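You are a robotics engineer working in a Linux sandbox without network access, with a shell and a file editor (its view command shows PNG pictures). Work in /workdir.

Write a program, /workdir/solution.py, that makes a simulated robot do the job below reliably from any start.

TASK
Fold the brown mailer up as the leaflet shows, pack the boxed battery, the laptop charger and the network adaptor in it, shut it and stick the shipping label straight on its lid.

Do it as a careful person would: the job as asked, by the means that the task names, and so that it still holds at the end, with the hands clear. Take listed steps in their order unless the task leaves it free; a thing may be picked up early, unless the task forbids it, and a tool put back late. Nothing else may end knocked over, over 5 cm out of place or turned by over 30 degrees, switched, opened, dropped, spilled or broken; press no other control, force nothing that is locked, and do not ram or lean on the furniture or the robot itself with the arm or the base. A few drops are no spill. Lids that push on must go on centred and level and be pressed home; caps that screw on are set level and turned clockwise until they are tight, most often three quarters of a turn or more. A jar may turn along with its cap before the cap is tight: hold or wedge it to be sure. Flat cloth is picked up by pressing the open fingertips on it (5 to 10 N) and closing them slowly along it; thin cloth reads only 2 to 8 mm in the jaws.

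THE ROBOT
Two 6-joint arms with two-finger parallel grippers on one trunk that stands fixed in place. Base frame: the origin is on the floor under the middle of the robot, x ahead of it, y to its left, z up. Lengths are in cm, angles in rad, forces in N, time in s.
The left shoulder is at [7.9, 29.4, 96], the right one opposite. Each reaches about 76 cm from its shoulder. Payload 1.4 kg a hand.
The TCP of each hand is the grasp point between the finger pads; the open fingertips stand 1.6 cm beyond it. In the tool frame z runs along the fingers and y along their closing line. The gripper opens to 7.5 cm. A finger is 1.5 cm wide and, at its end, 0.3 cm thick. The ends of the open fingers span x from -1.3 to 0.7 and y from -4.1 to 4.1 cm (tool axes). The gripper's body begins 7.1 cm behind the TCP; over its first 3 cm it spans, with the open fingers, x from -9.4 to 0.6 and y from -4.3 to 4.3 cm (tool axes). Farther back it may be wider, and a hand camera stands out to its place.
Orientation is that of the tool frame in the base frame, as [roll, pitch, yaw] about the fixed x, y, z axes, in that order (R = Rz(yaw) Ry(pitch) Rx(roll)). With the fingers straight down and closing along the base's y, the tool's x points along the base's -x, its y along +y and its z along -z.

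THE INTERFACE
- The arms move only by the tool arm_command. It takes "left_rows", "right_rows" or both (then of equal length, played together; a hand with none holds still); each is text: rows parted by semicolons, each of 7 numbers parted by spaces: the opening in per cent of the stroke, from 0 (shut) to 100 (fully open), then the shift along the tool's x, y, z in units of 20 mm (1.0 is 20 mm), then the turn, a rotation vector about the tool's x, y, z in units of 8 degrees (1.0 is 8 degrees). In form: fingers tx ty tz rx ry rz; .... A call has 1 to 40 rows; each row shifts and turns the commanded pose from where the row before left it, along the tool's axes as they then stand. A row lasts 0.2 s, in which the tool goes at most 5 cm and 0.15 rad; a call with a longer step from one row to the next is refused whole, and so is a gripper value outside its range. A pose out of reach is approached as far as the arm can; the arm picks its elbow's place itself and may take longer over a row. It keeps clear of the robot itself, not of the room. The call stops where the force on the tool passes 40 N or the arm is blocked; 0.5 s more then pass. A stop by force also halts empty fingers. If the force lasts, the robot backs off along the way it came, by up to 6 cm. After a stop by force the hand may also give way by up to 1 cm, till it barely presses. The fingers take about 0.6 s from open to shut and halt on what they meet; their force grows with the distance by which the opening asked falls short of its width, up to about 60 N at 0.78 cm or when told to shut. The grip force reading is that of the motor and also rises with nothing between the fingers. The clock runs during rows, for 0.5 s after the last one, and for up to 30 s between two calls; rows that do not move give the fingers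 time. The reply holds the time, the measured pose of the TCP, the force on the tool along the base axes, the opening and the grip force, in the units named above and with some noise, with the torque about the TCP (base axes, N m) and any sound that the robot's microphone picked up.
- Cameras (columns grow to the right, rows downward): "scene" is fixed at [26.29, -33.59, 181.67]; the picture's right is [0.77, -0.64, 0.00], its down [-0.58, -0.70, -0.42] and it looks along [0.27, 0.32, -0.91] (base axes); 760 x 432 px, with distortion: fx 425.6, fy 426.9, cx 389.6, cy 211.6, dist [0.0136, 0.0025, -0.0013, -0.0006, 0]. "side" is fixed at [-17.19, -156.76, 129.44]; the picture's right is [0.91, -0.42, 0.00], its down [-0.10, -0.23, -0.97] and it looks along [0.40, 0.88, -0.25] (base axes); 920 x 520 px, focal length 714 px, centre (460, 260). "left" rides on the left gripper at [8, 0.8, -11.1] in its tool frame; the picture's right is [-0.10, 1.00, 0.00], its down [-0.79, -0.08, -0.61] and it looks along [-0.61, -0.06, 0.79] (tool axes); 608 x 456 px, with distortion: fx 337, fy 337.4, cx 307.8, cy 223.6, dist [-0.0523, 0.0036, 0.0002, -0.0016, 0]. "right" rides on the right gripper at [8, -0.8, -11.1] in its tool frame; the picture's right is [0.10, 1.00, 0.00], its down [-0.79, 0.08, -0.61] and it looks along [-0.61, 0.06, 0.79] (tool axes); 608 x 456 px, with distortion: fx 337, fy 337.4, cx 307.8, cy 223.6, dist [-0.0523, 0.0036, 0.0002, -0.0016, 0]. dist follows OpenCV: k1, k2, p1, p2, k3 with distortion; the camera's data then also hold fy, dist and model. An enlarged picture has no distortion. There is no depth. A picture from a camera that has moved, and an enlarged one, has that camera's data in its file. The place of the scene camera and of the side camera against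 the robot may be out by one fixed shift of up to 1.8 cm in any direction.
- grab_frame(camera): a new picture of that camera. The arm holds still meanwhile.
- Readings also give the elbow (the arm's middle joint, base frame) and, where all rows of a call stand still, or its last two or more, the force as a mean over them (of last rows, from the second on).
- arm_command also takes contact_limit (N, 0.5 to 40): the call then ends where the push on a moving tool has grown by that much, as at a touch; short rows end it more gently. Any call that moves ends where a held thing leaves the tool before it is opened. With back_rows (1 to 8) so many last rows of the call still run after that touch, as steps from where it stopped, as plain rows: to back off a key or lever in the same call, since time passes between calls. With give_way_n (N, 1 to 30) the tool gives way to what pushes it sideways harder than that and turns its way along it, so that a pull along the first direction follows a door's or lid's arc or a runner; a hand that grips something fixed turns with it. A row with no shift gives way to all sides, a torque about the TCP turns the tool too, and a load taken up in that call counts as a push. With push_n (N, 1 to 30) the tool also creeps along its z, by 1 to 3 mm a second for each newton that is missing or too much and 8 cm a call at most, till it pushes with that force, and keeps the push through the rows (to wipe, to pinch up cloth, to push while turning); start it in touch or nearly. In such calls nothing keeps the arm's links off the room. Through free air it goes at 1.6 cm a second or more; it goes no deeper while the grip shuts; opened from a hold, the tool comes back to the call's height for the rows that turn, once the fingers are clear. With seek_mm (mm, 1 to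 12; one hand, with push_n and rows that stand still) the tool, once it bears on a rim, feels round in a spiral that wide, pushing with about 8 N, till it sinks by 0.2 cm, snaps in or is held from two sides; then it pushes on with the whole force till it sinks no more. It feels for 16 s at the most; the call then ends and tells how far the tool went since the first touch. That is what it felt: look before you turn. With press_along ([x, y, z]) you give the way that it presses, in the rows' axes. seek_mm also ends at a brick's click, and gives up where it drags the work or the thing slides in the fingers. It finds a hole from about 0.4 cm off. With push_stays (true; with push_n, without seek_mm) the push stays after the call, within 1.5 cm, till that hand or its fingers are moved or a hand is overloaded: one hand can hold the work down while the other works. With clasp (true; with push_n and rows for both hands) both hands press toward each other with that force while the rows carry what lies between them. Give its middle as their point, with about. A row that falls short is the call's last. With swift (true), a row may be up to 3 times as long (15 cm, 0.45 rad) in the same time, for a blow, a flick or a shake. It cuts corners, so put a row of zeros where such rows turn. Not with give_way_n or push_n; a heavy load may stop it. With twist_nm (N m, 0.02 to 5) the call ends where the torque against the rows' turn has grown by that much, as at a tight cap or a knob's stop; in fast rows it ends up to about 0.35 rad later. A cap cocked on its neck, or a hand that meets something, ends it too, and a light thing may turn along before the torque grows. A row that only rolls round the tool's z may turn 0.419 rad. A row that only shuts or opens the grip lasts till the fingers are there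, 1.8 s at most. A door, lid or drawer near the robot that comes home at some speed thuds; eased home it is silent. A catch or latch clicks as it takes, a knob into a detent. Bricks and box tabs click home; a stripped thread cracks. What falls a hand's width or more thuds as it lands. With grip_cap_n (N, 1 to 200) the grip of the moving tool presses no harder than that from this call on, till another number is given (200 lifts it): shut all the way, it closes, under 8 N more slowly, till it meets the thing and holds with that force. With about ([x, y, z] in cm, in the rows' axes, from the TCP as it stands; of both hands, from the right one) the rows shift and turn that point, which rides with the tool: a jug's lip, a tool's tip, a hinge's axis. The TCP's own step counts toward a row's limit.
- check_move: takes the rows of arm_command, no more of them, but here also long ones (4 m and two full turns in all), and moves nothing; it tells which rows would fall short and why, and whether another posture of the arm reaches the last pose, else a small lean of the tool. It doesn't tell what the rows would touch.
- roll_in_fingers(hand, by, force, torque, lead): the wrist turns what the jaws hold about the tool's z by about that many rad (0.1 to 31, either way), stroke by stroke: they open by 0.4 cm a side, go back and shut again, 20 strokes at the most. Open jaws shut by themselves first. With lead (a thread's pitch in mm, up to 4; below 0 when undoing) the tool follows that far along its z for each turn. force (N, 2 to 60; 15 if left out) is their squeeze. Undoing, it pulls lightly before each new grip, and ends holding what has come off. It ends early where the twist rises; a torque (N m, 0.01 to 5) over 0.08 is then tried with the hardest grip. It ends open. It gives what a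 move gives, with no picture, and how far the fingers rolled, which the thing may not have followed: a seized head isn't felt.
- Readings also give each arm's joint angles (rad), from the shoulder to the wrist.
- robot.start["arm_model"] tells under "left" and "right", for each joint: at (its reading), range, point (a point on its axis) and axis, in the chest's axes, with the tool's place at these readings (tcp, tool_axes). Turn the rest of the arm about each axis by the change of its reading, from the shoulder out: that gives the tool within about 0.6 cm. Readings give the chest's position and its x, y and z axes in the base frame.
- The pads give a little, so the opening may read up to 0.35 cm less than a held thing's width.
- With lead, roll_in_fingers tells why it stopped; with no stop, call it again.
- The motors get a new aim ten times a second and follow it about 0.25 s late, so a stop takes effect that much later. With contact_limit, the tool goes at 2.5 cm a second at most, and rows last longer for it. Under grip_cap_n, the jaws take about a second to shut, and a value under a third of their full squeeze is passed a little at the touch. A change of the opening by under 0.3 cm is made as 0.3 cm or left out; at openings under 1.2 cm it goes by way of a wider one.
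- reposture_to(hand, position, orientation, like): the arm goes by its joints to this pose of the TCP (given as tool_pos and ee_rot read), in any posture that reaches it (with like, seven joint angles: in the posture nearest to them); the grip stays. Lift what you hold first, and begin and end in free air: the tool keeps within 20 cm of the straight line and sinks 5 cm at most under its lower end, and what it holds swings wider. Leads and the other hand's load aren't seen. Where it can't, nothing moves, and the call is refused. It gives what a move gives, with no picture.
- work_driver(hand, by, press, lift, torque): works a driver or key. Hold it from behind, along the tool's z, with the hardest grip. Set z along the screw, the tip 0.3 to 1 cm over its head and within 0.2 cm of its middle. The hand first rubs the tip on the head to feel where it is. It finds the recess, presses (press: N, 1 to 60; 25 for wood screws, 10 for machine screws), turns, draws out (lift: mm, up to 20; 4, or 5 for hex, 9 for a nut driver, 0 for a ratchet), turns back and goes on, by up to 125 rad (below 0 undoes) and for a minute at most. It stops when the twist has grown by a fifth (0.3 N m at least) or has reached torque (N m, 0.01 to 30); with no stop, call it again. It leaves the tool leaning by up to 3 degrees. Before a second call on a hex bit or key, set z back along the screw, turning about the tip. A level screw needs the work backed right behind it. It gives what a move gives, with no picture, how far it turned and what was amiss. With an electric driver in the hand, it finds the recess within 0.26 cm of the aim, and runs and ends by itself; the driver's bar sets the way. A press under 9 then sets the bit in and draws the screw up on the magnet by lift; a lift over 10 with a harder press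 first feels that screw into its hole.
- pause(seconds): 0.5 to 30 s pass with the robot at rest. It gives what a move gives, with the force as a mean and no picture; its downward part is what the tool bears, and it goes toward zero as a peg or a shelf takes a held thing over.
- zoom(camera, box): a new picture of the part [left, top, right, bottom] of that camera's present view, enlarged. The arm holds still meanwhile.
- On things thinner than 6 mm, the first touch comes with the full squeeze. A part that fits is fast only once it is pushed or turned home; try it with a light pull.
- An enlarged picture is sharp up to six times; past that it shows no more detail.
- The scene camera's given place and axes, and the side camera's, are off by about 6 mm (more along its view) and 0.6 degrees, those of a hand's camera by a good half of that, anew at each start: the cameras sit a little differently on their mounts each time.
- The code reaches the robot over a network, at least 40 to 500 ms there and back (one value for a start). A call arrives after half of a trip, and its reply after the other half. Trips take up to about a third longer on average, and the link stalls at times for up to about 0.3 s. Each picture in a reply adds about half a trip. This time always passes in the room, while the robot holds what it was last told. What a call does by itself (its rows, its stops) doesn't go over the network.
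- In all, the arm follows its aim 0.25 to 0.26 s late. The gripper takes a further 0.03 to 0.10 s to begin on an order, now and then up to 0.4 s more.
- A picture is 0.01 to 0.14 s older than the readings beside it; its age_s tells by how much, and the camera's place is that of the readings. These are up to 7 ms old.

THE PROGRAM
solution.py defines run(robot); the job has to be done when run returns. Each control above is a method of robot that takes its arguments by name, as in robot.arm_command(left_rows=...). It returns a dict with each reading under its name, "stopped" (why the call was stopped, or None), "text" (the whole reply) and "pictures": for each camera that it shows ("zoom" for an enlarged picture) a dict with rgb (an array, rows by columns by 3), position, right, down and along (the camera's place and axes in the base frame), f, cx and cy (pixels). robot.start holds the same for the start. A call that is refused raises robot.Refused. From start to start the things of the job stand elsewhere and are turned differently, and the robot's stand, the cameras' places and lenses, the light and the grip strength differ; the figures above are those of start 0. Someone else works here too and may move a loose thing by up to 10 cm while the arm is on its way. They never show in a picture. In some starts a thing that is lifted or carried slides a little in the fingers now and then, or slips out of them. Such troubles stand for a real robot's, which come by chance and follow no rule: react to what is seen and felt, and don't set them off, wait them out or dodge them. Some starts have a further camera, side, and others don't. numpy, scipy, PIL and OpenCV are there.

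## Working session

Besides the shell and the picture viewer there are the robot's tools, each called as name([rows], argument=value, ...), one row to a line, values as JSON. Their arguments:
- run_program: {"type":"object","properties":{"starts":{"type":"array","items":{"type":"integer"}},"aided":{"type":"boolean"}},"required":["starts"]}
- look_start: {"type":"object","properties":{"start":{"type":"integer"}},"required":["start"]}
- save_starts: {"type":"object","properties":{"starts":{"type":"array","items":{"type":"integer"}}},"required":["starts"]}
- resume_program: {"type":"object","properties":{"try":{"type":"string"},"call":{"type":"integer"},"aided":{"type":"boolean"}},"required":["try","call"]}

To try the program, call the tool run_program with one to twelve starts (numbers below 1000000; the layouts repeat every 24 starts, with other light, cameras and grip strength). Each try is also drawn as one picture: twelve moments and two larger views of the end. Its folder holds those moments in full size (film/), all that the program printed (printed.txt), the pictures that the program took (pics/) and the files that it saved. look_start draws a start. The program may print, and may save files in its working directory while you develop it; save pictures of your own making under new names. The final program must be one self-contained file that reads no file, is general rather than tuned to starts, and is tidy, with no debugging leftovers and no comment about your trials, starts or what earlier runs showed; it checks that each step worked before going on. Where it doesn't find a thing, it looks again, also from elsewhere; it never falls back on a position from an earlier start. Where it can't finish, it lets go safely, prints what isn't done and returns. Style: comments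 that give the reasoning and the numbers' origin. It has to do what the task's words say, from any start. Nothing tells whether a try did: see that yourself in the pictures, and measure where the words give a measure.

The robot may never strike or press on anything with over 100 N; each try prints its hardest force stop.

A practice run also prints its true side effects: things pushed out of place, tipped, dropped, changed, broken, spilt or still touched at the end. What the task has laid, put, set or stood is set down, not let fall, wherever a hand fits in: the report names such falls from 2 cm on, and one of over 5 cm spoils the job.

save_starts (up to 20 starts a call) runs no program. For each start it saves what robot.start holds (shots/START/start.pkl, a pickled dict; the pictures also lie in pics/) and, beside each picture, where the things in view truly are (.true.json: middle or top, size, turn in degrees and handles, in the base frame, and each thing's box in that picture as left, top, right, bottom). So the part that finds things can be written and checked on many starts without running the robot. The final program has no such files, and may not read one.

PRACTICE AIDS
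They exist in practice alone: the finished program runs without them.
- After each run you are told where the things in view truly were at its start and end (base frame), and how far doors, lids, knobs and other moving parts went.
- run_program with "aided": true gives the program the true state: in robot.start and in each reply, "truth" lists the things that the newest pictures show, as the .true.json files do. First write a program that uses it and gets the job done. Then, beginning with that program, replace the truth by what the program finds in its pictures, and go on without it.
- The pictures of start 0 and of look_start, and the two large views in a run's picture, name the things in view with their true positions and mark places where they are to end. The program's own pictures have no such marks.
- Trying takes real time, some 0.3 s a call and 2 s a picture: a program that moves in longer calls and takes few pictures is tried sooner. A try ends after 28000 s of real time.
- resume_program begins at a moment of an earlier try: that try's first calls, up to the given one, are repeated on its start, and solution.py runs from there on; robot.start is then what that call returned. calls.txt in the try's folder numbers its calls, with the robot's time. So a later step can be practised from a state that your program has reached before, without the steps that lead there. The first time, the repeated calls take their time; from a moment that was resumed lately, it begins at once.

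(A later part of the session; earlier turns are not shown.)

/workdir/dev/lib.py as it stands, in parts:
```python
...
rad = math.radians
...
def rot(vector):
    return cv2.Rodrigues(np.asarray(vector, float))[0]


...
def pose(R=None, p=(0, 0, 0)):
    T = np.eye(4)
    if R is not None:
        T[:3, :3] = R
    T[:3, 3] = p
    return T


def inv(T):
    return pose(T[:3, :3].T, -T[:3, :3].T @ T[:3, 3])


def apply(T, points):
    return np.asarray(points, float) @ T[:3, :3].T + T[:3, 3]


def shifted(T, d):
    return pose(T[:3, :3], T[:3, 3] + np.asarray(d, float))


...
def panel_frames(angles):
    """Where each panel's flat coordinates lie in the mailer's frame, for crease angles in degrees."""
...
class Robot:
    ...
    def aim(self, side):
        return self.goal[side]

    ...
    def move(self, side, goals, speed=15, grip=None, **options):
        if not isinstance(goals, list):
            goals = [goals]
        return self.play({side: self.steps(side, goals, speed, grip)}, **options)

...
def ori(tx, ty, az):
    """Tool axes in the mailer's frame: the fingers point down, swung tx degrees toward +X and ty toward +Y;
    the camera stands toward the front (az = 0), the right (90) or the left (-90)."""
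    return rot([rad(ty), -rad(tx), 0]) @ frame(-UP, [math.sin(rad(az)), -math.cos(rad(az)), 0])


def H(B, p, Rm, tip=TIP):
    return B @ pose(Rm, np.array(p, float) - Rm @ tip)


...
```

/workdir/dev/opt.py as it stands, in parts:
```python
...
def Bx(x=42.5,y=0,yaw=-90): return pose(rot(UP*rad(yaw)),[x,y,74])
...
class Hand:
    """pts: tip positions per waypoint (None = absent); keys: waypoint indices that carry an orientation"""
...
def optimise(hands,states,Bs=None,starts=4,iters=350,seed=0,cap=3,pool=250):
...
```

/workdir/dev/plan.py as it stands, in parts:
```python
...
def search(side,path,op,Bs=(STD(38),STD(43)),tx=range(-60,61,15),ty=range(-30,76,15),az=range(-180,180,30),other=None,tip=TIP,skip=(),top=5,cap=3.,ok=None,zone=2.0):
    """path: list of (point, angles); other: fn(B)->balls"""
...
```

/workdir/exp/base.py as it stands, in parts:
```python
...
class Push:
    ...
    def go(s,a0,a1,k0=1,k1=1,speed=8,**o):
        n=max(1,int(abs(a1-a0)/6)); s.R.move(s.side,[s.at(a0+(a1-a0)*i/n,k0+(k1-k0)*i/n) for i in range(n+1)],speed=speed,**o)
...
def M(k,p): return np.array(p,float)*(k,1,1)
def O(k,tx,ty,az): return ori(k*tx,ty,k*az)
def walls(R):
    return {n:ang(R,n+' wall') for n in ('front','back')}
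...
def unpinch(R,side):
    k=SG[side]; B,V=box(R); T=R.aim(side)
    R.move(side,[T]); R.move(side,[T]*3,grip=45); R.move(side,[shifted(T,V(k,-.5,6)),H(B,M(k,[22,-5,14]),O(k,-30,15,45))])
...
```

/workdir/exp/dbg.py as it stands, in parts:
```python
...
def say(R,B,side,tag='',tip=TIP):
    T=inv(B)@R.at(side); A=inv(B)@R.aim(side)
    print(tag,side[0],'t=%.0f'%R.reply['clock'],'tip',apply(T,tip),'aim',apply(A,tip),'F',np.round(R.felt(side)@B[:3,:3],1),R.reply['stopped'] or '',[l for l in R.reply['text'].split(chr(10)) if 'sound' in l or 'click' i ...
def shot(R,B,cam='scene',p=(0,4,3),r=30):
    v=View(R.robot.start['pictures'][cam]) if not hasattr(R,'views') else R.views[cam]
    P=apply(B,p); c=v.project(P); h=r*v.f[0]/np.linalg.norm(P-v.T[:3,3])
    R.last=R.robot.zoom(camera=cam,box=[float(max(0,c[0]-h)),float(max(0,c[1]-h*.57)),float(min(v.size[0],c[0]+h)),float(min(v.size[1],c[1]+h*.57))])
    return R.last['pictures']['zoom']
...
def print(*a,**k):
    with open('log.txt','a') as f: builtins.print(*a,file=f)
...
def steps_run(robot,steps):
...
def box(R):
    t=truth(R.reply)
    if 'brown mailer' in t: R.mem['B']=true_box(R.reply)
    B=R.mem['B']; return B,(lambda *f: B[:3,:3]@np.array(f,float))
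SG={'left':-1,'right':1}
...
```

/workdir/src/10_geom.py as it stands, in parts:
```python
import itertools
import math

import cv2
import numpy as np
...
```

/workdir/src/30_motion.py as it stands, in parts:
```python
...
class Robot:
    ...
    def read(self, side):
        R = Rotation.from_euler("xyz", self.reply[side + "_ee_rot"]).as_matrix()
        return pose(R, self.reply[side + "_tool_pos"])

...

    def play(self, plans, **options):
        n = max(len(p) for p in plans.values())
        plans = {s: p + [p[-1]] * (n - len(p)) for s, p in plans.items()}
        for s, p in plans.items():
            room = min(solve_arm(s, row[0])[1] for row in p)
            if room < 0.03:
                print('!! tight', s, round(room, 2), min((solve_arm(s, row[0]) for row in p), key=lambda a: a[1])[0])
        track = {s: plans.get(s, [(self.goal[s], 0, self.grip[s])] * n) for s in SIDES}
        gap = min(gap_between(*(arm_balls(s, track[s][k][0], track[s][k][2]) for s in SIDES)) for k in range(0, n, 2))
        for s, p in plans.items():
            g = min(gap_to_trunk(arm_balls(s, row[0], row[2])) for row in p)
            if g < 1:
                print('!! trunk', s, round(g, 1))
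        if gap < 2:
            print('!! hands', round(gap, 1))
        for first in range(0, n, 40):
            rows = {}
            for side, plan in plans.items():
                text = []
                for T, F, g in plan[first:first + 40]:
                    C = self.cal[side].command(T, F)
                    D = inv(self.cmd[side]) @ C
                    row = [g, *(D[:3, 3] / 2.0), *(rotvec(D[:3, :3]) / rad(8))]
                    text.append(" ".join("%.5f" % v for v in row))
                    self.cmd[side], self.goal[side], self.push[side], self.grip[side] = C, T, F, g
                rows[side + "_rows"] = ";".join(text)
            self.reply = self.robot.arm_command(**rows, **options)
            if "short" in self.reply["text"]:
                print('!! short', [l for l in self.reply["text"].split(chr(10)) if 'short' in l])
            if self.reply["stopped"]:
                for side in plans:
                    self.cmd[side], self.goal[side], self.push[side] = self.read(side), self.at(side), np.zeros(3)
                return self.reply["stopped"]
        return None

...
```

```bash
cd /workdir; ls runs | tail -5; ls runs/034_start4 runs/034_start4/pics runs/034_start4/film; cat runs/034_start4/log.txt | grep -v trunk | cut -c1-260; cat dev/py; cat dev/opt.py; cat build.py
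```

```text
030_start4
031_start4
032_start4
033_start4
034_start4
runs/034_start4:
calls.txt
film
film.png
log.txt
pics
printed.txt
solution.py
state_roll1.pkl

runs/034_start4/film:
00_209s.png
01_209s.png
02_220s.png
03_220s.png
04_220s.png
05_233s.png
06_233s.png
07_246s.png
08_246s.png
09_246s.png
10_256s.png
11_256s.png

runs/034_start4/pics:
153_zoom.json
153_zoom.png
== roll1
op80 w6.00 g0 r t=229 tip [ 8.38 -1.5   5.64] aim [ 8.34 -1.42  5.19] F [-2.6  1.8 -6.9]   | [42.3, 1.5, 74.1] -91.0 0 | bw=53 fw=91 lbe=72 lfe=84 rbe=86 rfe=89 riw=24 row=84 rwt=85
op70 w5.25 g0 r t=230 tip [ 8.1  -1.45  4.03] aim [ 8.05 -1.35  3.81] F [-1.7  1.2 -5.3]   | [42.3, 1.5, 74.1] -91.0 0 | bw=53 fw=91 lbe=72 lfe=84 rbe=87 rfe=89 riw=57 row=86 rwt=73
op58 w4.35 g1 r t=232 tip [ 8.47 -1.36  3.59] aim [ 8.35 -1.28  3.33] F [-0.6  1.  -4.4]   | [42.3, 1.5, 74.1] -91.0 0 | bw=53 fw=91 lbe=72 lfe=84 rbe=88 rfe=89 riw=73 row=87 rwt=68
op42 w3.27 g0 r t=233 tip [ 9.12 -1.19  3.38] aim [ 8.93 -1.22  3.28] F [-0.2  0.4 -1.9]   | [42.3, 1.5, 74.1] -91.0 0 | bw=53 fw=91 lbe=72 lfe=84 rbe=88 rfe=89 riw=83 row=88 rwt=71
op28 w2.10 g1 r t=235 tip [ 9.48 -1.28  3.51] aim [ 9.45 -1.2   3.6 ] F [0.2 0.  0.3]   | [42.3, 1.5, 74.1] -91.0 0 | bw=53 fw=91 lbe=72 lfe=84 rbe=89 rfe=89 riw=92 row=89 rwt=73
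op18 w1.23 g6 r t=236 tip [ 9.98 -1.2   3.5 ] aim [ 9.82 -1.2   3.8 ] F [ 0.  -0.5  1.6]   | [42.3, 1.5, 74.1] -91.0 0 | bw=53 fw=91 lbe=72 lfe=84 rbe=89 rfe=89 riw=105 row=90 rwt=70
shut w0.87 g26 r t=238 tip [10.   -1.27  3.53] aim [ 9.82 -1.2   3.8 ] F [-0.1 -0.4  1.3]   | [42.3, 1.5, 74.1] -91.0 0 | bw=53 fw=91 lbe=72 lfe=84 rbe=90 rfe=90 riw=111 row=90 rwt=69
press 5 r t=239 tip [ 9.97 -1.36  3.43] aim [ 9.82 -1.2   3.8 ] F [ 0.1 -0.5 -3.2]   | [42.3, 1.5, 74.1] -91.0 0 | bw=53 fw=91 lbe=72 lfe=84 rbe=90 rfe=90 riw=111 row=90 rwt=69
press 10 r t=240 tip [10.07 -1.38  3.39] aim [ 9.82 -1.2   3.8 ] F [ 0.1 -0.6 -8.1]   | [42.3, 1.5, 74.1] -91.0 0 | bw=53 fw=91 lbe=72 lfe=84 rbe=90 rfe=90 riw=111 row=90 rwt=69
press 15 r t=241 tip [10.26 -1.54  3.23] aim [ 9.82 -1.2   3.8 ] F [  0.1  -0.7 -12.7]   | [42.3, 1.5, 74.1] -91.0 0 | bw=53 fw=91 lbe=72 lfe=84 rbe=90 rfe=90 riw=111 row=90 rwt=69
press 20 r t=242 tip [10.31 -1.72  3.1 ] aim [ 9.82 -1.2   3.8 ] F [  0.3  -0.9 -17.2]   | [42.3, 1.5, 74.1] -91.0 0 | bw=53 fw=91 lbe=72 lfe=84 rbe=90 rfe=90 riw=111 row=90 rwt=69
press 25 r t=243 tip [10.45 -1.9   2.96] aim [ 9.82 -1.2   3.8 ] F [  0.4  -1.1 -21.9]   | [42.3, 1.5, 74.1] -91.0 0 | bw=53 fw=91 lbe=72 lfe=84 rbe=90 rfe=90 riw=111 row=90 rwt=69
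open r t=247 tip [10.1  -1.32  3.44] aim [10.45 -1.9   2.96] F [ 0.  -0.2 -1.3]   | [42.3, 1.5, 74.1] -91.0 0 | bw=53 fw=91 lbe=72 lfe=84 rbe=89 rfe=89 riw=100 row=89 rwt=67
away r t=250 tip [22.03 -4.91 14.1 ] aim [22. -5. 14.] F [-0.4 -0.  -0.5]   | [42.3, 1.5, 74.1] -91.0 0 | bw=53 fw=92 lbe=72 lfe=84 rfe=87 riw=66 row=51 rwt=44
end l t=256 tip [-21.93  -4.93  14.  ] aim [-22.  -5.  14.] F [-0.1 -0.2  0.3]   | [42.3, 1.5, 74.1] -91.0 0 | lbe=72 lfe=84 rbe=69 rfe=84 riw=66 row=51 rwt=44
#!/bin/bash
OMP_NUM_THREADS=1 OPENBLAS_NUM_THREADS=1 PYTHONPATH=/workdir/dev:$PYTHONPATH exec python3 "$@"
# offline search for hand orientations: several hands, key frames, several box poses
import sys,time; sys.path.insert(0,'/workdir/dev')
from lib import *
np.set_printoptions(precision=1,suppress=True,linewidth=200)
def Bx(x=42.5,y=0,yaw=-90): return pose(rot(UP*rad(yaw)),[x,y,74])
NAMES=list(PANELS)
NE=max(len(OUTLINE_PLANES[n][1]) for n in NAMES)
NN=np.array([np.resize(OUTLINE_PLANES[n][0],(NE,2)) for n in NAMES]); OO=np.array([np.resize(OUTLINE_PLANES[n][1],NE) for n in NAMES])
def prep(angles):
    fr=panel_frames(angles); I=np.array([inv(fr[n]) for n in NAMES])
    A=np.einsum('pek,pkj->pej',NN,I[:,:2,:]); A[:,:,3]-=OO
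    return np.concatenate([A,I[:,2:3,:]],1).reshape(-1,4).astype(np.float32)
_hb={}
def balls_of(side,T,op):
    q,room=solve_arm(side,T); fr=chain(side,q)
    if (side,op) not in _hb: _hb[side,op]=hand_balls(side,op)
    return np.vstack([placed(T,_hb[side,op]),placed(pose(fr[3][:3,:3],fr[4][:3,3]),WRIST),placed(fr[3],WRIST_LINK),placed(fr[2],FOREARM)]),room,q
def marg(side,B,T,op,P,tip,skip,zone):
    balls,room,q=balls_of(side,T,op)
    m={'room':room*15,'trunk':gap_to_trunk(balls)}
    d=np.minimum(*(np.linalg.norm(balls[:,:3]-apply(T,np.array([tip[0],s*op*.0375,tip[2]])),axis=1) for s in (1,-1)))
    near=placed(inv(B),balls[d>zone]); w=np.minimum(d[d>zone]/8,1)
    m['table']=((near[:,2]-near[:,3])/w).min()
    for A in P:
        G=(A[:,:3]@near[:,:3].T.astype(np.float32)+A[:,3:]).reshape(len(NAMES),NE+1,-1)
        b=G[:,:-1].max(1); h=abs(G[:,-1])-.15
        g=((np.hypot(np.maximum(b,0),np.maximum(h,0))+np.minimum(b,0)*(h<near[:,3])*.3-near[:,3])/w).min(1)
        for n,v in zip(NAMES,g):
            if n not in skip: m[n]=min(m.get(n,99),v)
    return m,balls
class Hand:
    """pts: tip positions per waypoint (None = absent); keys: waypoint indices that carry an orientation"""
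    def __init__(s,side,pts,keys=(0,),op=0,tip=TIP,skip=(),zone=2.0,init=None,lo=(-75,-50,-200),hi=(75,75,200),pen=None,turn=None):
        s.__dict__.update(locals()); s.n=3*len(keys)
    def R(s,x,i):
        x=x.reshape(-1,3); Rm=ori(*[np.interp(i,s.keys,x[:,k]) for k in range(3)])
        return Rm if s.turn is None else s.turn[i]@Rm
def per(v,i): return v[i] if isinstance(v,list) else v
def evaluate(hands,x,Bs,P,cap=3,bound=-1e9):
    out=[]; tot=0; worst=99
    for B in Bs:
        for i in range(len(P)):
            k=0; bs=[]
            for h in hands:
                xx=x[k:k+h.n]; k+=h.n
                if per(h.pts,i) is None: continue
                Rm=h.R(xx,i); tip=per(h.tip,i); tip=tip(Rm) if callable(tip) else tip
                m,b=marg(h.side,B,H(B,per(h.pts,i),Rm,tip),per(h.op,i),P[i],tip,per(h.skip,i),per(h.zone,i)); bs.append(b)
                if h.pen: m['pen']=h.pen(Rm,i)
                if len(bs)==2: m['hands']=gap_between(*bs)-1.5
                for n,v in m.items():
                    if v<cap+3: tot+=(cap+3-v)**2; out.append((v,h.side[0]+':'+n+'@%d'%i))
                    worst=min(worst,v)
            if min(worst,cap)<bound: return worst-1,out
    k=0; sm=0
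    for h in hands:
        xx=x[k:k+h.n].reshape(-1,3); k+=h.n; sm+=np.abs(np.diff(xx,axis=0)).sum()
    return min(worst,cap)-0.004*tot/len(P)/len(Bs)-sm*0.002,out
def optimise(hands,states,Bs=None,starts=4,iters=350,seed=0,cap=3,pool=250):
    Bs=Bs or [Bx()]; rng=np.random.default_rng(seed)
    P=[[prep(a) for a in (st if isinstance(st,list) else [st])] for st in states]
    lo=np.concatenate([np.tile(h.lo,len(h.keys)) for h in hands]).astype(float); hi=np.concatenate([np.tile(h.hi,len(h.keys)) for h in hands]).astype(float)
    def sample():
        return np.concatenate([np.tile(rng.uniform(h.lo,h.hi),len(h.keys)) if h.init is None else np.resize(h.init,h.n)+rng.normal(0,4,h.n) for h in hands])
    cand=[]; bound=-1e9
    for _ in range(pool):
        x=np.clip(sample(),lo,hi); cand.append((evaluate(hands,x,Bs,P,cap,bound)[0],x)); cand.sort(key=lambda c:-c[0]); cand=cand[:starts]
        if len(cand)==starts: bound=cand[-1][0]
    res=[]
    for f,x in cand:
        sig=15.
        for it in range(iters):
            d=rng.normal(0,sig,len(x))*(rng.random(len(x))<max(.4,2/len(x)))
            y=np.clip(x+d,lo,hi); g=evaluate(hands,y,Bs,P,cap,f)[0]
            if g>f: f,x=g,y; sig=min(sig*1.3,25)
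            else: sig=max(sig*.96,2)
        res.append((f,x))
    res.sort(key=lambda c:-c[0])
    for f,x in res:
        k=0; s=''
        for h in hands: s+=' %s %s'%(h.side[0],np.round(x[k:k+h.n]).astype(int).reshape(-1,3).tolist()); k+=h.n
        o=sorted(evaluate(hands,x,Bs,P,cap)[1]); seen=[]; 
        for v,n in o:
            if n.split('@')[0] not in [a.split('@')[0] for _,a in seen]: seen.append((v,n))
        print('%.1f'%f,s,' '.join('%s=%.1f'%(n,v) for v,n in seen[:4]))
    return res[0][1]
def arc_front(a,r,X,off=.45): return np.array([X,-4.9-r*np.cos(rad(a))-off*np.sin(rad(a)),max(.15,.15+r*np.sin(rad(a))-off*np.cos(rad(a)))])
def arc_back(a,r,X,off=.45): return arc_front(a,r,X,off)*(1,-1,1)
def on(name,p,ang): return apply(panel_frames(ang)[name],p)
import sys,glob,base64,pickle
parts=sorted(glob.glob('/workdir/src/*.py'))
txt=''.join(open(p).read() for p in parts)
open('/workdir/dev/lib.py','w').write(txt)
for e in sys.argv[1:]:
    if ':' in e:
        r,s=e.split(':'); d=glob.glob('/workdir/runs/%03d_*'%int(r))[0]; b=open(f'{d}/state_{s}.pkl','rb').read()
        txt+='\nRESUME=%r\n'%base64.b64encode(b); print('resume',d.split('/')[-1],'call',int(open(f'{d}/state_{s}.n').read()) if glob.glob(f'{d}/state_{s}.n') else pickle.loads(b)['n'])
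    else: txt+='\n\n'+open(e).read()
open('/workdir/solution.py','w').write(txt)
```

```bash
cd /workdir; python3 - <<'E'
import json
for s in (4,):
    seen={}
    for c in ('scene','side','left','right'):
        try: t=json.load(open(f'shots/{s}/pics/000_{c}.true.json'))
        except Exception as e: print(e); continue
        for x in (t if isinstance(t,list) else t.get('things',t)):
            if x['name'] not in seen: seen[x['name']]=x; print(c,json.dumps(x)[:420])
E
```

```text
scene {"name": "brown mailer", "centre": [45.3, 2.2, 74.1], "size": [20.6, 9.8, 0.3], "yaw": -81.0, "tilt": 0, "foot_top_z": [74.0, 74.3], "box": [340, 226, 427, 275]}
scene {"name": "boxed battery", "centre": [56.8, 41.1, 74.8], "size": [16.4, 5.6, 1.7], "yaw": -91.0, "tilt": 0, "foot_top_z": [74.0, 75.7], "box": [220, 148, 275, 180]}
scene {"name": "brown mailer inside", "top": [45.7, 2.2, 74.3], "size": [16.2, 7.1], "yaw": -81.0}
scene {"name": "laptop charger", "centre": [33.1, 35.3, 75.1], "size": [9.2, 4.4, 2.3], "yaw": 85.0, "tilt": 0, "foot_top_z": [74.0, 76.3], "box": [224, 247, 262, 273]}
scene {"name": "network adaptor", "centre": [58.2, -16.3, 74.8], "size": [6.6, 2.6, 1.6], "yaw": 33.0, "tilt": 0, "foot_top_z": [74.0, 75.6], "box": [461, 209, 477, 235]}
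scene {"name": "shipping label", "centre": [58.4, -30.0, 81.5], "size": [7.6, 7.6, 0.0], "yaw": -102.0, "tilt": 0, "foot_top_z": [81.5, 81.6], "box": [506, 207, 548, 248]}
scene {"name": "brown mailer left front ear", "centre": [35.1, 12.9, 74.1], "handles": [[35.3, 14.5, 74.1]], "moves": "turns", "axis": [0.99, 0.15, 0.0], "pivot": [35.2, 10.7, 74.1], "now": -0.0, "shut_open": [90.0, 0.0], "box": [320, 263, 341, 292]}
scene {"name": "brown mailer left inner wall", "centre": [42.0, 23.8, 74.1], "handles": [[41.6, 26.6, 74.1]], "moves": "turns", "axis": [0.99, 0.15, 0.0], "pivot": [42.5, 20.3, 74.1], "now": 0.0, "shut_open": [90.0, 0.0], "box": [281, 223, 315, 258]}
scene {"name": "brown mailer left wall top", "centre": [42.6, 19.9, 74.1], "moves": "turns", "axis": [0.99, 0.15, 0.0], "pivot": [42.6, 19.6, 74.1], "now": 0.0, "shut_open": [90.0, 0.0], "box": [309, 223, 318, 259]}
scene {"name": "brown mailer left outer wall", "centre": [43.2, 16.0, 74.1], "moves": "turns", "axis": [0.99, 0.15, 0.0], "pivot": [43.7, 12.4, 74.1], "now": -0.0, "shut_open": [90.0, 0.0], "box": [310, 221, 346, 264]}
scene {"name": "brown mailer left back ear", "centre": [51.7, 15.4, 74.1], "handles": [[51.1, 16.9, 74.1]], "moves": "turns", "axis": [0.99, 0.15, 0.0], "pivot": [52.3, 13.3, 74.1], "now": 0.0, "shut_open": [90.0, 0.0], "box": [331, 199, 352, 226]}
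scene {"name": "brown mailer front wall", "centre": [36.8, 0.9, 74.1], "moves": "turns", "axis": [-0.15, 0.99, 0.0], "pivot": [40.4, 1.4, 74.1], "now": -0.0, "shut_open": [90.0, 0.0], "box": [337, 264, 421, 304]}
scene {"name": "brown mailer left lid wing", "centre": [60.1, 16.4, 74.1], "handles": [[60.5, 19.4, 74.1]], "moves": "turns", "axis": [0.99, 0.15, 0.0], "pivot": [60.5, 13.8, 74.1], "now": 0.0, "shut_open": [90.0, 0.0], "box": [333, 168, 360, 199]}
scene {"name": "brown mailer back wall", "centre": [53.7, 3.4, 74.1], "moves": "turns", "axis": [0.15, -0.99, 0.0], "pivot": [50.1, 2.9, 74.1], "now": -0.0, "shut_open": [90.0, 0.0], "box": [347, 199, 430, 236]}
scene {"name": "brown mailer right inner wall", "centre": [48.5, -19.5, 74.1], "handles": [[49.0, -22.3, 74.1]], "moves": "turns", "axis": [-0.99, -0.15, 0.0], "pivot": [48.0, -15.9, 74.1], "now": 0.0, "shut_open": [90.0, 0.0], "box": [455, 242, 487, 280]}
scene {"name": "brown mailer right front ear", "centre": [38.8, -11.1, 74.1], "handles": [[39.4, -12.6, 74.1]], "moves": "turns", "axis": [-0.99, -0.15, 0.0], "pivot": [38.2, -9.0, 74.1], "now": -0.0, "shut_open": [90.0, 0.0], "box": [418, 275, 439, 303]}
```

```bash
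cd /workdir; python3 - <<'E'
import json,glob
seen={}
for f in glob.glob('shots/*/pics/*.true.json'):
    t=json.load(open(f))
    for x in (t if isinstance(t,list) else t.get('things',t)):
        if x['name'] not in seen: seen[x['name']]=x
for n,x in sorted(seen.items()): print(n,x.get('shut_open'),'H' if 'handles' in x else '',[k for k in x if k not in ('name','centre','box','moves','axis','pivot','now','shut_open','handles','size','yaw','tilt','foot_top_z')])
E
cat runs/034_start4/printed.txt | head -40; ls pics | head -50
```

```text
boxed battery None  []
brown mailer None  []
brown mailer back wall [90.0, 0.0]  []
brown mailer front wall [90.0, 0.0]  []
brown mailer inside None  ['top']
brown mailer left back ear [90.0, 0.0] H []
brown mailer left front ear [90.0, 0.0] H []
brown mailer left inner wall [90.0, 0.0] H []
brown mailer left lid wing [90.0, 0.0] H []
brown mailer left outer wall [90.0, 0.0]  []
brown mailer left wall top [90.0, 0.0]  []
brown mailer lid [90.0, 0.0]  []
brown mailer right back ear [90.0, 0.0] H []
brown mailer right front ear [90.0, 0.0] H []
brown mailer right inner wall [90.0, 0.0] H []
brown mailer right lid wing [90.0, 0.0] H []
brown mailer right outer wall [90.0, 0.0]  []
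brown mailer right wall top [90.0, 0.0]  []
brown mailer tuck flap [90.0, 0.0] H []
label feeder None  []
laptop charger None  []
network adaptor None  []
shipping label None  []
cal.png
hand.png
leaf.png
rect.png
scenes0.png
scenes1.png
sheet.png
tops0.png
tops1.png
```

View /workdir/runs/034_start4/pics/153_zoom.png

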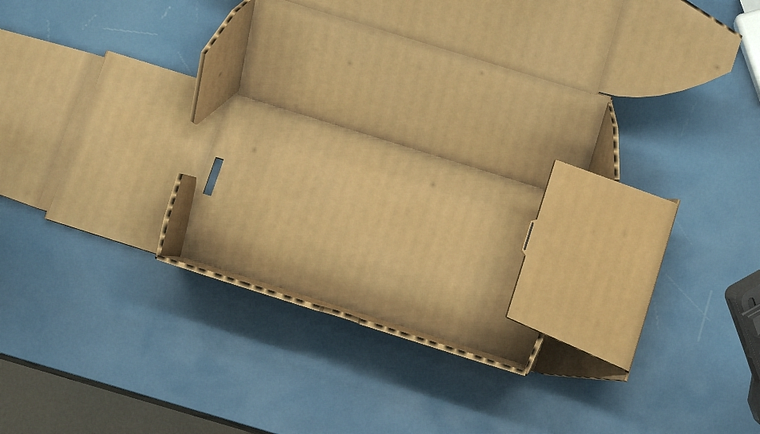

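```bash
cd /workdir; cat > /tmp/a.py <<'E'
from opt import *
st={'front':88,'back':55,'right outer':90,'right top':80,'right inner':100,'left front ear':84,'left back ear':72,'right front ear':90,'right back ear':90}
for Y in (2.5,3.5):
  optimise([Hand('right',[(9.9,-2,3.5)],op=14,skip=('right outer','right top','right inner','right front ear','right back ear'),lo=(-1,20,-1),hi=(1,45,1)),
          Hand('left',[(9.8,Y,7.9)],skip=('right top',))],[st],[Bx(42.5,1.2)],starts=2)
E
dev/py /tmp/a.py
```

```text
-0.3  r [[-1, 30, -1]] l [[61, 7, 42]] l:hands@0=0.2 r:front@0=0.2 l:lid@0=0.2 l:back@0=0.5
-0.3  r [[-1, 31, -1]] l [[68, 22, 0]] l:hands@0=0.1 r:front@0=0.1 l:lid@0=1.8 l:front@0=2.1
-0.1  r [[-1, 28, -1]] l [[60, -12, -61]] r:front@0=0.4 l:hands@0=0.4 l:flap@0=1.7 l:lid@0=1.7
-0.1  r [[-1, 28, -1]] l [[60, 16, 43]] r:front@0=0.4 l:hands@0=0.4 l:lid@0=0.5 l:back@0=0.5
```

```bash
cd /workdir; cat >> exp/base.py <<'E'
def side_up(R,side):
    k=SG[side]; o='left' if k>0 else 'right'; B,V=box(R); Y=-1.2
    T=R.aim(o); a=walls(R)['front']; C=B@pose(p=(0,-4.9,.15)); T=C@pose(rot([-rad(91-a),0,0]))@inv(C)@T
    R.move(o,[T,shifted(T,(0,0,4.5))],speed=6); say(R,B,o,'lifted')
    ST=lambda o,t:{side+' outer':o,side+' top':t/2,side+' inner':t/2}
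    def at(o,t,op,key,f=1.):
        F=panel_frames(ST(o,t))[side+' inner']; p=apply(F,(k*np.interp(t,(10,60),(23.3,22.6)),Y,-.5)); p[2]=max(p[2],.6); Rm=O(k,*key)
        return H(B,p,Rm,np.array([0,-op*.0375*k*np.sign(Rm[0,1]),1.6])),B[:3,:3]@F[:3,2]*f,op
    k0=(-52,20,-8); T0=at(0,0,0,k0)[0]
    R.move(side,[shifted(T0,V(k*5,0,5)),shifted(T0,V(k*5,0,0)),T0],speed=10,grip=0); say(R,B,side,'under')
    R.move(o,[T,(T,V(0,0,-15))],speed=5); say(R,B,o,'down'); B,V=box(R)
    R.move(side,[at(a,0,0,k0,1.3) for a in range(5,46,10)],speed=8); say(R,B,side,45)
    R.move(side,[at(a,5,0,(-52,20+(a-45)/5,-8),1.3) for a in range(55,96,10)],speed=8); say(R,B,side,95)
    KEY=lambda t:(np.interp(t,(10,90),(-52,-20)),29,np.interp(t,(10,90),(-8,0)))
    R.move(side,[at(90,t,min(100,(t-10)*2.5),KEY(t),2.5) for t in range(10,51,10)],speed=6); say(R,B,side,'t50',np.array([0,3.75,1.6]))
    R.move(side,[at(90,t,100,KEY(t),3) for t in range(60,101,10)],speed=6); say(R,B,side,'t90',np.array([0,3.75,1.6]))
def up1(R): side_up(R,'right')
E
cat > exp/e.py <<'E'
def roll(R,side):
    k=SG[side]; B,V=box(R); Y=-1.2
    def at(x,z,op,tx,F):
        Rm=O(k,tx,28,0); return H(B,(k*x,Y,z),Rm,np.array([0,op*.0375*k*np.sign(Rm[0,1]),1.6])),V(k*F[0],0,F[1]),op
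    for a in ((10.45,5.6,88,-18,(-2,-2)),(10.45,4.6,80,-16,(-4,-3)),(10.45,3.6,70,-13,(-4,-3)),(10.45,3.2,58,-9,(-4,-2)),(10.45,3.1,42,-3,(-4,-2)),(10.45,3.,28,0,(-3,-2)),(10.45,2.9,20,0,(-2,-2)),(10.45,2.8,15,0,(-1,-2))):
        R.move(side,[at(*a)]*2,speed=4); say(R,B,side,'op%d w%.2f g%.0f'%(a[2],R.reply[side+'_gripper_width'],R.reply[side+'_grip_force']))
def roll1(R): roll(R,'right')
def press1(R):
    unpinch(R,'left'); B,V=box(R); say(R,B,'right','alone')
    Rm=ori(62,8,10); T=H(B,(9.9,3,7.9),Rm)
    R.move('left',[H(B,(-5,-2,20),Rm),shifted(T,V(-3,0,2)),shifted(T,V(0,0,1)),T],grip=0)
    for f in (5,10,20,30):
        R.move('left',[(T,V(0,0,-f))]); say(R,B,'left','press %d'%f)
    R.move('left',[T,shifted(T,V(-3,0,2)),H(B,(-10,-2,20),Rm)])
    side='right';k=1
    T=R.aim(side); R.move(side,[T]*3,grip=40,grip_cap_n=200); say(R,B,side,'open'); R.move(side,[shifted(T,V(0,-3,7)),H(B,M(k,[22,-5,14]),O(k,-30,15,45))]); say(R,B,side,'away')
    shot(R,B,'scene',(0,0,5),20)
def run(robot): steps_run(robot,[up1,roll1,press1])
E
POSE="42.5 1.2 -91" dev/b 33:up1 | grep -v trunk | grep '!!\|resume\|Error'
```

```text
resume 033_start4 call 97
!! hands 0.6
!! hands 0.6
!! hands 0.6
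!! hands 0.6
!! hands 0.6
!! hands 0.6
```

resume_program(try="033_start4", call=97, aided=true)

```text
start 4: the program ran to its end; ended at 263 s after 20 calls; force stops 0; side effects: none; picture: runs/035_start4/film.png
truly, at the start (base frame, cm): brown mailer middle [45.3, 2.2, 74.1], turned -81.0 degrees; boxed battery middle [56.8, 41.1, 74.8], turned -91.0 degrees; brown mailer inside top [45.7, 2.2, 74.3], turned -81.0 degrees; laptop charger middle [33.1, 35.3, 75.1], turned 85.0 degrees; network adaptor middle [58.2, -16.3, 74.8], turned 33.0 degrees; shipping label middle [58.4, -30.0, 81.5], turned -102.0 degrees; brown mailer left front ear middle [35.1, 12.9, 74.1], turned to -0.0 degrees (shut 90.0, open 0.0); brown mailer left inner wall middle [42.0, 23.8, 74.1], turned to 0.0 degrees (shut 90.0, open 0.0); brown mailer left wall top middle [42.6, 19.9, 74.1], turned to 0.0 degrees (shut 90.0, open 0.0); brown mailer left outer wall middle [43.2, 16.0, 74.1], turned to -0.0 degrees (shut 90.0, open 0.0); brown mailer left back ear middle [51.7, 15.4, 74.1], turned to 0.0 degrees (shut 90.0, open 0.0); brown mailer front wall middle [36.8, 0.9, 74.1], turned to -0.0 degrees (shut 90.0, open 0.0); brown mailer left lid wing middle [60.1, 16.4, 74.1], turned to 0.0 degrees (shut 90.0, open 0.0); brown mailer back wall middle [53.7, 3.4, 74.1], turned to -0.0 degrees (shut 90.0, open 0.0); brown mailer right inner wall middle [48.5, -19.5, 74.1], turned to 0.0 degrees (shut 90.0, open 0.0); brown mailer right front ear middle [38.8, -11.1, 74.1], turned to -0.0 degrees (shut 90.0, open 0.0)
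truly, at the end (base frame, cm): brown mailer middle [31.2, -16.0, 76.8], turned -51.0 degrees; boxed battery middle [56.8, 41.1, 74.8], turned -91.0 degrees; brown mailer inside top [31.5, -15.8, 76.7], turned -51.0 degrees; laptop charger middle [33.1, 35.3, 75.1], turned 85.0 degrees; network adaptor middle [58.2, -16.3, 74.8], turned 33.0 degrees; shipping label middle [58.4, -30.0, 81.5], turned -102.0 degrees; brown mailer right inner wall middle [41.7, -22.4, 83.3], turned to 67.1 degrees (shut 90.0, open 0.0); brown mailer right front ear middle [36.9, -24.5, 81.9], turned to 84.3 degrees (shut 90.0, open 0.0); brown mailer right wall top middle [43.1, -25.6, 81.9], turned to 39.9 degrees (shut 90.0, open 0.0); brown mailer front wall middle [29.0, -17.8, 82.8], turned to 78.3 degrees (shut 90.0, open 0.0); brown mailer right outer wall middle [40.3, -24.9, 79.2], turned to 51.1 degrees (shut 90.0, open 0.0); brown mailer right back ear middle [43.7, -19.8, 76.5], turned to 69.3 degrees (shut 90.0, open 0.0); brown mailer back wall middle [37.2, -11.1, 74.5], turned to 38.4 degrees (shut 90.0, open 0.0); brown mailer left front ear middle [24.1, -8.6, 81.9], turned to 83.8 degrees (shut 90.0, open 0.0); brown mailer right lid wing middle [51.0, -15.2, 75.4], turned to 1.4 degrees (shut 90.0, open 0.0); brown mailer left lid wing middle [36.1, 3.2, 75.4], turned to 0.8 degrees (shut 90.0, open 0.0)
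truly, parts that move: brown mailer left front ear turns from 90 (shut) to 0 (open) degrees: -0 at the start, -0 to 84.2 on the way, 83.8 at the end; brown mailer left inner wall turns from 90 (shut) to 0 (open) degrees: 0 at the start, 0 to 0 on the way, 0 at the end; brown mailer left wall top turns from 90 (shut) to 0 (open) degrees: 0 at the start, 0 to 0 on the way, 0 at the end; brown mailer left outer wall turns from 90 (shut) to 0 (open) degrees: -0 at the start, -0 to 0.4 on the way, 0 at the end; brown mailer left back ear turns from 90 (shut) to 0 (open) degrees: 0 at the start, 0 to 72.3 on the way, 72.1 at the end; brown mailer front wall turns from 90 (shut) to 0 (open) degrees: -0 at the start, -0 to 91.8 on the way, 78.3 at the end; brown mailer left lid wing turns from 90 (shut) to 0 (open) degrees: 0 at the start, 0 to 0.8 on the way, 0.8 at the end; brown mailer back wall turns from 90 (shut) to 0 (open) degrees: -0 at the start, -0 to 53.8 on the way, 38.4 at the end
```

```bash
cd /workdir; cat $(dev/last)/log.txt | grep -v trunk | cut -c1-230
```

```text
== roll1
op88 w6.57 g0 r t=229 tip [ 7.4  -1.44  6.8 ] aim [ 7.31 -1.45  6.58] F [-2.7  0.7 -3.8]   | [42.3, 1.5, 74.1] -91.0 0 | bw=53 fw=92 lbe=72 lfe=84 rbe=88 rfe=89 riw=13 row=88 rwt=79
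op80 w6.06 g0 r t=231 tip [ 7.45 -1.38  6.1 ] aim [ 7.56 -1.4   5.39] F [-5.6  2.  -7.7]   | [42.3, 1.5, 74.1] -91.0 0 | bw=53 fw=91 lbe=72 lfe=84 rbe=89 rfe=89 riw=27 row=89 rwt=75
op70 w5.01 g1 r t=232 tip [ 7.86 -1.21  4.81] aim [ 7.89 -1.34  4.17] F [-5.4  1.7 -7.3]   | [42.3, 1.5, 74.1] -91.0 0 | bw=53 fw=91 lbe=72 lfe=84 rbe=89 rfe=89 riw=48 row=89 rwt=75
op58 w4.26 g2 r t=233 tip [ 8.18 -1.09  4.14] aim [ 8.3  -1.28  3.53] F [-5.   1.5 -5.7]   | [42.3, 1.5, 74.1] -91.0 0 | bw=53 fw=91 lbe=72 lfe=84 rbe=89 rfe=89 riw=61 row=89 rwt=75
op42 w3.03 g1 r t=235 tip [ 9.05 -0.89  3.96] aim [ 9.05 -0.89  3.96] F [0. 0. 0.] stopped in row 3 (right hand): the held thing left the tool; the commanded pose is now the measured one  | [42.3, 1.5, 74.2] -91.0 0 | bw=53 fw=91 
op28 w1.95 g3 r t=236 tip [ 9.26 -1.    3.63] aim [ 9.4 -1.2  3. ] F [-3.3  1.4 -5.5]   | [42.3, 1.6, 74.2] -92.0 0 | bw=53 fw=91 lbe=72 lfe=84 rbe=89 rfe=89 riw=92 row=89 rwt=75
op20 w1.29 g7 r t=238 tip [ 9.72 -0.81  3.65] aim [ 9.72 -0.81  3.65] F [0. 0. 0.] stopped in row 2 (right hand): the held thing left the tool; the commanded pose is now the measured one  | [42.4, 1.6, 74.2] -92.0 0 | bw=53 fw=91 
op15 w1.17 g8 r t=239 tip [ 9.71 -0.9   3.53] aim [ 9.89 -1.2   2.8 ] F [-1.7  1.5 -6. ]   | [42.4, 1.6, 74.2] -92.0 0 | bw=53 fw=91 lbe=72 lfe=84 rbe=90 rfe=90 riw=107 row=90 rwt=69
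== press1
alone r t=244 tip [ 9.88 -0.58  3.67] aim [10.19 -1.39  2.8 ] F [-1.6  0.3 -5.1] stopped in row 1 (right hand): the held thing left the tool; the commanded pose is now the measured one  | [42.5, 1.8, 74.5] -91.0 4 | bw=54 fw=86 lb
!! hands 0.8
!! hands 0.8
press 5 l t=249 tip [8.47 2.24 4.88] aim [9.9 3.  7.9] F [ 2.3  0.3 -1.3]   | [41.9, 2.8, 74.6] -91.0 5 | bw=46 fw=90 lfe=84 l=3 rbe=90 rfe=90 riw=112 row=90 rwt=67
!! hands 0.9
press 10 l t=250 tip [7.79 1.87 2.5 ] aim [9.9 3.  7.9] F [ 0.9 -0.6 -2. ]   | [41.9, 2.8, 74.7] -91.0 6 | bw=38 fw=90 lfe=84 l=2 rbe=89 rfe=90 riw=111 row=90 rwt=67
!! hands 0.9
press 20 l t=252 tip [7.12 1.2  0.58] aim [9.9 3.  7.9] F [-0.3 -1.5 -8.6]   | [41.9, 2.8, 74.6] -91.0 6 | bw=27 fw=90 lfe=84 l=2 rbe=89 rfe=90 riw=111 row=90 rwt=66
!! hands 0.9
press 30 l t=253 tip [ 6.71  1.12 -0.04] aim [9.9 3.  7.9] F [ -0.5  -2.6 -17.7]   | [41.9, 2.8, 74.1] -91.0 0 | bw=20 fw=89 lfe=84 l=2 rbe=89 rfe=90 riw=111 row=90 rwt=66
!! hands 0.9
open r t=259 tip [9.19 0.08 4.53] aim [10.19 -1.39  2.8 ] F [-0.4  0.7 -5.8]   | [42.7, 2.2, 74.2] -95.0 0 | bw=30 fw=88 lfe=84 l=2 rbe=88 rfe=89 riw=94 row=88 rwt=60
away r t=263 tip [21.49 -4.13 15.28] aim [22. -5. 14.] F [-0.3 -0.5 -4.6]   | [31.2, -16.0, 76.8] -51.0 33 | bw=38 fw=78 lfe=84 llw=1 rbe=69 rfe=84 riw=67 rlw=1 row=51 rwt=40
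```

```bash
cd /workdir; python3 - <<'E'
s=open('src/30_motion.py').read()
s=s.replace("""        for first in range(0, n, 40):
            rows = {}""","""        first = 0
        while first < n:
            rows = {}""")
s=s.replace("""            if self.reply["stopped"]:
                for side in plans:
                    self.cmd[side], self.goal[side], self.push[side] = self.read(side), self.at(side), np.zeros(3)
                return self.reply["stopped"]
""","""            stopped = self.reply["stopped"]
            if stopped:
                for side in plans:
                    self.cmd[side], self.goal[side], self.push[side] = self.read(side), self.at(side), np.zeros(3)
                if "left the tool" not in stopped or carrying:
                    return stopped
                print('   (left the tool)', stopped[:40])
                first = min(first + int(re.search(r"row (\\d+)", stopped).group(1)) - 1, n - 1)
                continue
            first += 40
""")
s=s.replace("def play(self, plans, **options):","def play(self, plans, carrying=False, **options):")
open('src/30_motion.py','w').write(s)
s=open('src/10_geom.py').read().replace("import math\n","import math\nimport re\n")
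open('src/10_geom.py','w').write(s)
E
cat > exp/e.py <<'E'
def wg(R,side): return 'w%.2f g%.0f'%(R.reply[side+'_gripper_width'],R.reply[side+'_grip_force'])
def roll(R,side):
    k=SG[side]; B,V=box(R); Y=-1.2
    def at(x,z,op,tx,F):
        Rm=O(k,tx,28,0); return H(B,(k*x,Y,z),Rm,np.array([0,op*.0375*k*np.sign(Rm[0,1]),1.6])),V(k*F[0],0,F[1]),op
    R.move(side,[at(*a) for a in ((11.2,4.3,80,-18,(-1,-3)),(10.6,3.2,70,-14,(-1,-3)),(10.5,3.,58,-9,(0,-2)),(10.5,3.2,42,-3,(0,-1)),(10.5,3.3,28,0,(0,0)))],speed=3); say(R,B,side,wg(R,side))
    R.mem['T']=at(10.5,3.3,12,0,(0,0))[0]
def roll1(R): roll(R,'right')
def squeeze(R):
    side='right'; B,V=box(R); T=R.mem['T']
    for f,cap in ((5,7),(10,12)):
        R.move(side,[(T,V(0,0,-f))]*6,grip=0,grip_cap_n=cap); say(R,B,side,'shut %d '%f+wg(R,side))
        if cap<10: R.move(side,[T]*4,grip=28); say(R,B,side,'re')
def press1(R):
    unpinch(R,'left'); B,V=box(R); say(R,B,'right','alone')
    Rm=ori(66,8,10); T=H(B,(11,3,7.7),Rm)
    R.move('left',[H(B,(-5,-2,20),Rm),shifted(T,V(-3,0,3)),shifted(T,V(0,0,1.5)),T],grip=0)
    for f in (8,16,30):
        R.move('left',[(T,V(0,0,-f))]); say(R,B,'left','press %d'%f)
    side='right'; T2=R.mem['T']
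    R.move(side,[T2]*4,grip=16); say(R,B,side,'16 '+wg(R,side))
    R.move(side,[T2]*6,grip=0); say(R,B,side,'shut '+wg(R,side))
    shot(R,B,'scene',(8,0,5),10)
    R.move('left',[T,shifted(T,V(-3,0,2)),H(B,(-10,-2,20),Rm)]); R.move(side,[(T2,V(0,0,-10))])
def wall90(R):
    B,V=box(R)
    P=Push(R,'left',B,'back','flap',(-8.7,24.5,-.9),{12:(42,34,15),60:(62,22,15),146:(62,20,15)},20,tip=np.array([.3,0,-1.2]))
    T=P.at(35,0)[0]
    R.move('left',[shifted(T,V(-10,-5,5)),shifted(T,V(-5,0,0)),T]); P.go(35,92,0,1); say(R,B,'left','92')
    side='right'; T2=R.mem['T']
    R.move(side,[T2]*4,grip=28); say(R,B,side,'28 '+wg(R,side))
    R.move(side,[(T2,V(0,0,-10))]*6,grip=0); say(R,B,side,'shut '+wg(R,side))
    R.move(side,[T2]*4,grip=45); say(R,B,side,'45 '+wg(R,side))
def run(robot): steps_run(robot,[up1,roll1,squeeze,press1,wall90])
E
POSE="42.5 1.2 -91" dev/b 33:up1 | grep -v trunk | grep '!!\|resume\|Error'
```

```text
resume 033_start4 call 97
!! hands 0.2
!! hands 0.7
!! hands 0.7
!! hands 0.7
!! hands 0.7
!! hands 0.7
!! hands 0.7
```

resume_program(try="033_start4", call=97, aided=true)

```text
start 4: the program ran to its end; ended at 276 s after 21 calls; force stops 0; side effects: sp box right side is still touched; sp box right inner is still touched; sp box flap is still touched; picture: runs/036_start4/film.png
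truly, at the start (base frame, cm): brown mailer middle [45.3, 2.2, 74.1], turned -81.0 degrees; boxed battery middle [56.8, 41.1, 74.8], turned -91.0 degrees; brown mailer inside top [45.7, 2.2, 74.3], turned -81.0 degrees; laptop charger middle [33.1, 35.3, 75.1], turned 85.0 degrees; network adaptor middle [58.2, -16.3, 74.8], turned 33.0 degrees; shipping label middle [58.4, -30.0, 81.5], turned -102.0 degrees; brown mailer left front ear middle [35.1, 12.9, 74.1], turned to -0.0 degrees (shut 90.0, open 0.0); brown mailer left inner wall middle [42.0, 23.8, 74.1], turned to 0.0 degrees (shut 90.0, open 0.0); brown mailer left wall top middle [42.6, 19.9, 74.1], turned to 0.0 degrees (shut 90.0, open 0.0); brown mailer left outer wall middle [43.2, 16.0, 74.1], turned to -0.0 degrees (shut 90.0, open 0.0); brown mailer left back ear middle [51.7, 15.4, 74.1], turned to 0.0 degrees (shut 90.0, open 0.0); brown mailer front wall middle [36.8, 0.9, 74.1], turned to -0.0 degrees (shut 90.0, open 0.0); brown mailer left lid wing middle [60.1, 16.4, 74.1], turned to 0.0 degrees (shut 90.0, open 0.0); brown mailer back wall middle [53.7, 3.4, 74.1], turned to -0.0 degrees (shut 90.0, open 0.0); brown mailer right inner wall middle [48.5, -19.5, 74.1], turned to 0.0 degrees (shut 90.0, open 0.0); brown mailer right front ear middle [38.8, -11.1, 74.1], turned to -0.0 degrees (shut 90.0, open 0.0)
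truly, at the end (base frame, cm): brown mailer middle [42.0, 1.7, 74.9], turned -81.0 degrees; boxed battery middle [56.8, 41.1, 74.8], turned -91.0 degrees; brown mailer inside top [42.4, 1.8, 75.0], turned -81.0 degrees; laptop charger middle [33.1, 35.3, 75.1], turned 85.0 degrees; network adaptor middle [58.2, -16.3, 74.8], turned 33.0 degrees; shipping label middle [58.4, -30.0, 81.5], turned -102.0 degrees; brown mailer right inner wall middle [43.1, -6.0, 80.0], turned to 89.0 degrees (shut 90.0, open 0.0); brown mailer right wall top middle [43.4, -8.2, 82.8], turned to 58.0 degrees (shut 90.0, open 0.0); brown mailer right outer wall middle [43.5, -8.5, 79.0], turned to 88.0 degrees (shut 90.0, open 0.0); brown mailer right front ear middle [40.0, -8.6, 79.1], turned to 88.9 degrees (shut 90.0, open 0.0); brown mailer right back ear middle [46.7, -7.5, 79.2], turned to 89.0 degrees (shut 90.0, open 0.0); brown mailer left lid wing middle [46.1, 14.9, 86.3], turned to -0.0 degrees (shut 90.0, open 0.0); brown mailer tuck flap middle [48.3, 3.6, 95.0], turned to 0.8 degrees (shut 90.0, open 0.0); brown mailer lid middle [47.9, 3.1, 87.0], turned to 4.2 degrees (shut 90.0, open 0.0); brown mailer right lid wing middle [49.7, -8.6, 87.4], turned to 0.1 degrees (shut 90.0, open 0.0); brown mailer front wall middle [36.3, 1.0, 78.3], turned to 78.0 degrees (shut 90.0, open 0.0)
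truly, parts that move: brown mailer left front ear turns from 90 (shut) to 0 (open) degrees: -0 at the start, -0 to 84.2 on the way, 84.1 at the end; brown mailer left inner wall turns from 90 (shut) to 0 (open) degrees: 0 at the start, 0 to 0 on the way, -0 at the end; brown mailer left wall top turns from 90 (shut) to 0 (open) degrees: 0 at the start, 0 to 0 on the way, 0 at the end; brown mailer left outer wall turns from 90 (shut) to 0 (open) degrees: -0 at the start, -0 to 0.4 on the way, 0.4 at the end; brown mailer left back ear turns from 90 (shut) to 0 (open) degrees: 0 at the start, 0 to 72.3 on the way, 72.3 at the end; brown mailer front wall turns from 90 (shut) to 0 (open) degrees: -0 at the start, -0 to 91.8 on the way, 78 at the end; brown mailer left lid wing turns from 90 (shut) to 0 (open) degrees: 0 at the start, 0 to 0 on the way, -0 at the end; brown mailer back wall turns from 90 (shut) to 0 (open) degrees: -0 at the start, -0 to 53.3 on the way, 49 at the end
```

```bash
cd /workdir; cat $(dev/last)/log.txt | grep -v 'trunk\|hands' | cut -c1-230
```

```text
== roll1
w1.95 g2 r t=231 tip [ 9.66 -1.27  3.16] aim [ 9.45 -1.2   3.3 ] F [ 0.1 -0.   0.5]   | [42.3, 1.5, 74.1] -91.0 0 | bw=53 fw=91 lbe=72 lfe=84 rbe=89 rfe=89 riw=93 row=89 rwt=74
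== squeeze
shut 5 w1.41 g4 r t=233 tip [ 9.95 -1.33  3.11] aim [10.05 -1.2   3.3 ] F [ 0.3 -0.2 -4. ]   | [42.3, 1.5, 74.1] -91.0 0 | bw=53 fw=91 lbe=72 lfe=84 rbe=89 rfe=89 riw=102 row=90 rwt=72
re r t=235 tip [ 9.86 -1.31  3.09] aim [10.05 -1.2   3.3 ] F [ 0.6 -0.3  1.3]   | [42.3, 1.5, 74.1] -91.0 0 | bw=53 fw=91 lbe=72 lfe=84 rbe=89 rfe=89 riw=98 row=89 rwt=71
shut 10 w0.87 g32 r t=237 tip [10.19 -1.6   2.79] aim [10.05 -1.2   3.3 ] F [ 0.4 -0.4 -7.8]   | [42.3, 1.5, 74.1] -91.0 0 | bw=53 fw=91 lbe=72 lfe=84 rbe=90 rfe=90 riw=111 row=90 rwt=69
== press1
alone r t=243 tip [10.19 -1.61  2.8 ] aim [10.05 -1.2   3.3 ] F [ 0.4 -0.4 -7.9]   | [42.3, 1.5, 74.1] -91.0 0 | bw=53 fw=91 lfe=84 rbe=90 rfe=90 riw=111 row=90 rwt=69
press 8 l t=249 tip [10.84  3.05  7.73] aim [11.   3.   7.7] F [ 0.8 -0.  -8.1]   | [42.3, 1.5, 74.2] -91.0 0 | bw=48 fw=91 l=1 rbe=90 rfe=90 riw=111 row=90 rwt=69 tf=1
press 16 l t=251 tip [10.78  2.94  7.44] aim [11.   3.   7.7] F [  0.9   0.  -15.5]   | [42.3, 1.5, 74.2] -91.0 0 | bw=48 fw=91 l=1 rbe=90 rfe=90 riw=111 row=90 rwt=69 tf=1
press 30 l t=253 tip [11.03  2.51  8.41] aim [11.03  2.51  8.41] F [0. 0. 0.] stopped in row 6 (left hand): the arm was blocked; the commanded pose is now the measured one  | [42.3, 1.5, 74.2] -91.0 0 | bw=48 fw=91 l=1 rbe=90 rfe=
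16 w1.17 g1 r t=255 tip [ 9.5  -0.22  4.61] aim [10.05 -1.2   3.3 ] F [-0.7  0.9 -5.1]   | [42.6, 1.8, 74.5] -93.0 4 | bw=49 fw=90 l=1 rbe=89 rfe=90 riw=107 row=90 rwt=70 tf=1
shut w0.93 g9 r t=257 tip [ 9.49 -0.12  4.68] aim [10.05 -1.2   3.3 ] F [-0.8  1.  -5.4]   | [42.4, 1.9, 74.5] -92.0 4 | bw=49 fw=90 l=1 rbe=90 rfe=90 riw=111 row=90 rwt=70 tf=1
== wall90
92 l t=269 tip [-6.45  6.35 17.43] aim [-6.38  6.23 18.63] F [-0.6 -2.1  3.6]   | [41.5, 2.5, 74.7] -87.0 3 | fw=88 l=14 rbe=90 rfe=90 riw=110 row=90 rwt=70 tf=1
28 w2.10 g1 r t=271 tip [10.01  0.66  5.31] aim [11.25 -1.18  3.3 ] F [-0.2  0.5 -6. ]   | [42.0, 2.2, 75.0] -83.0 5 | fw=79 l=5 rbe=89 rfe=89 riw=100 row=89 rwt=63 tf=1
shut w0.93 g15 r t=274 tip [10.73 -0.24  4.18] aim [11.25 -1.18  3.3 ] F [ -0.3   0.2 -12.5]   | [42.0, 2.1, 74.4] -88.0 3 | fw=79 l=7 rbe=90 rfe=90 riw=111 row=90 rwt=69 tf=1
45 w3.33 g1 r t=276 tip [9.88 1.01 5.58] aim [11.25 -1.18  3.3 ] F [-0.2  0.3 -6.4]   | [42.0, 1.7, 74.9] -81.0 3 | fw=78 l=4 rbe=89 rfe=89 riw=89 row=88 rwt=58 tf=1
```

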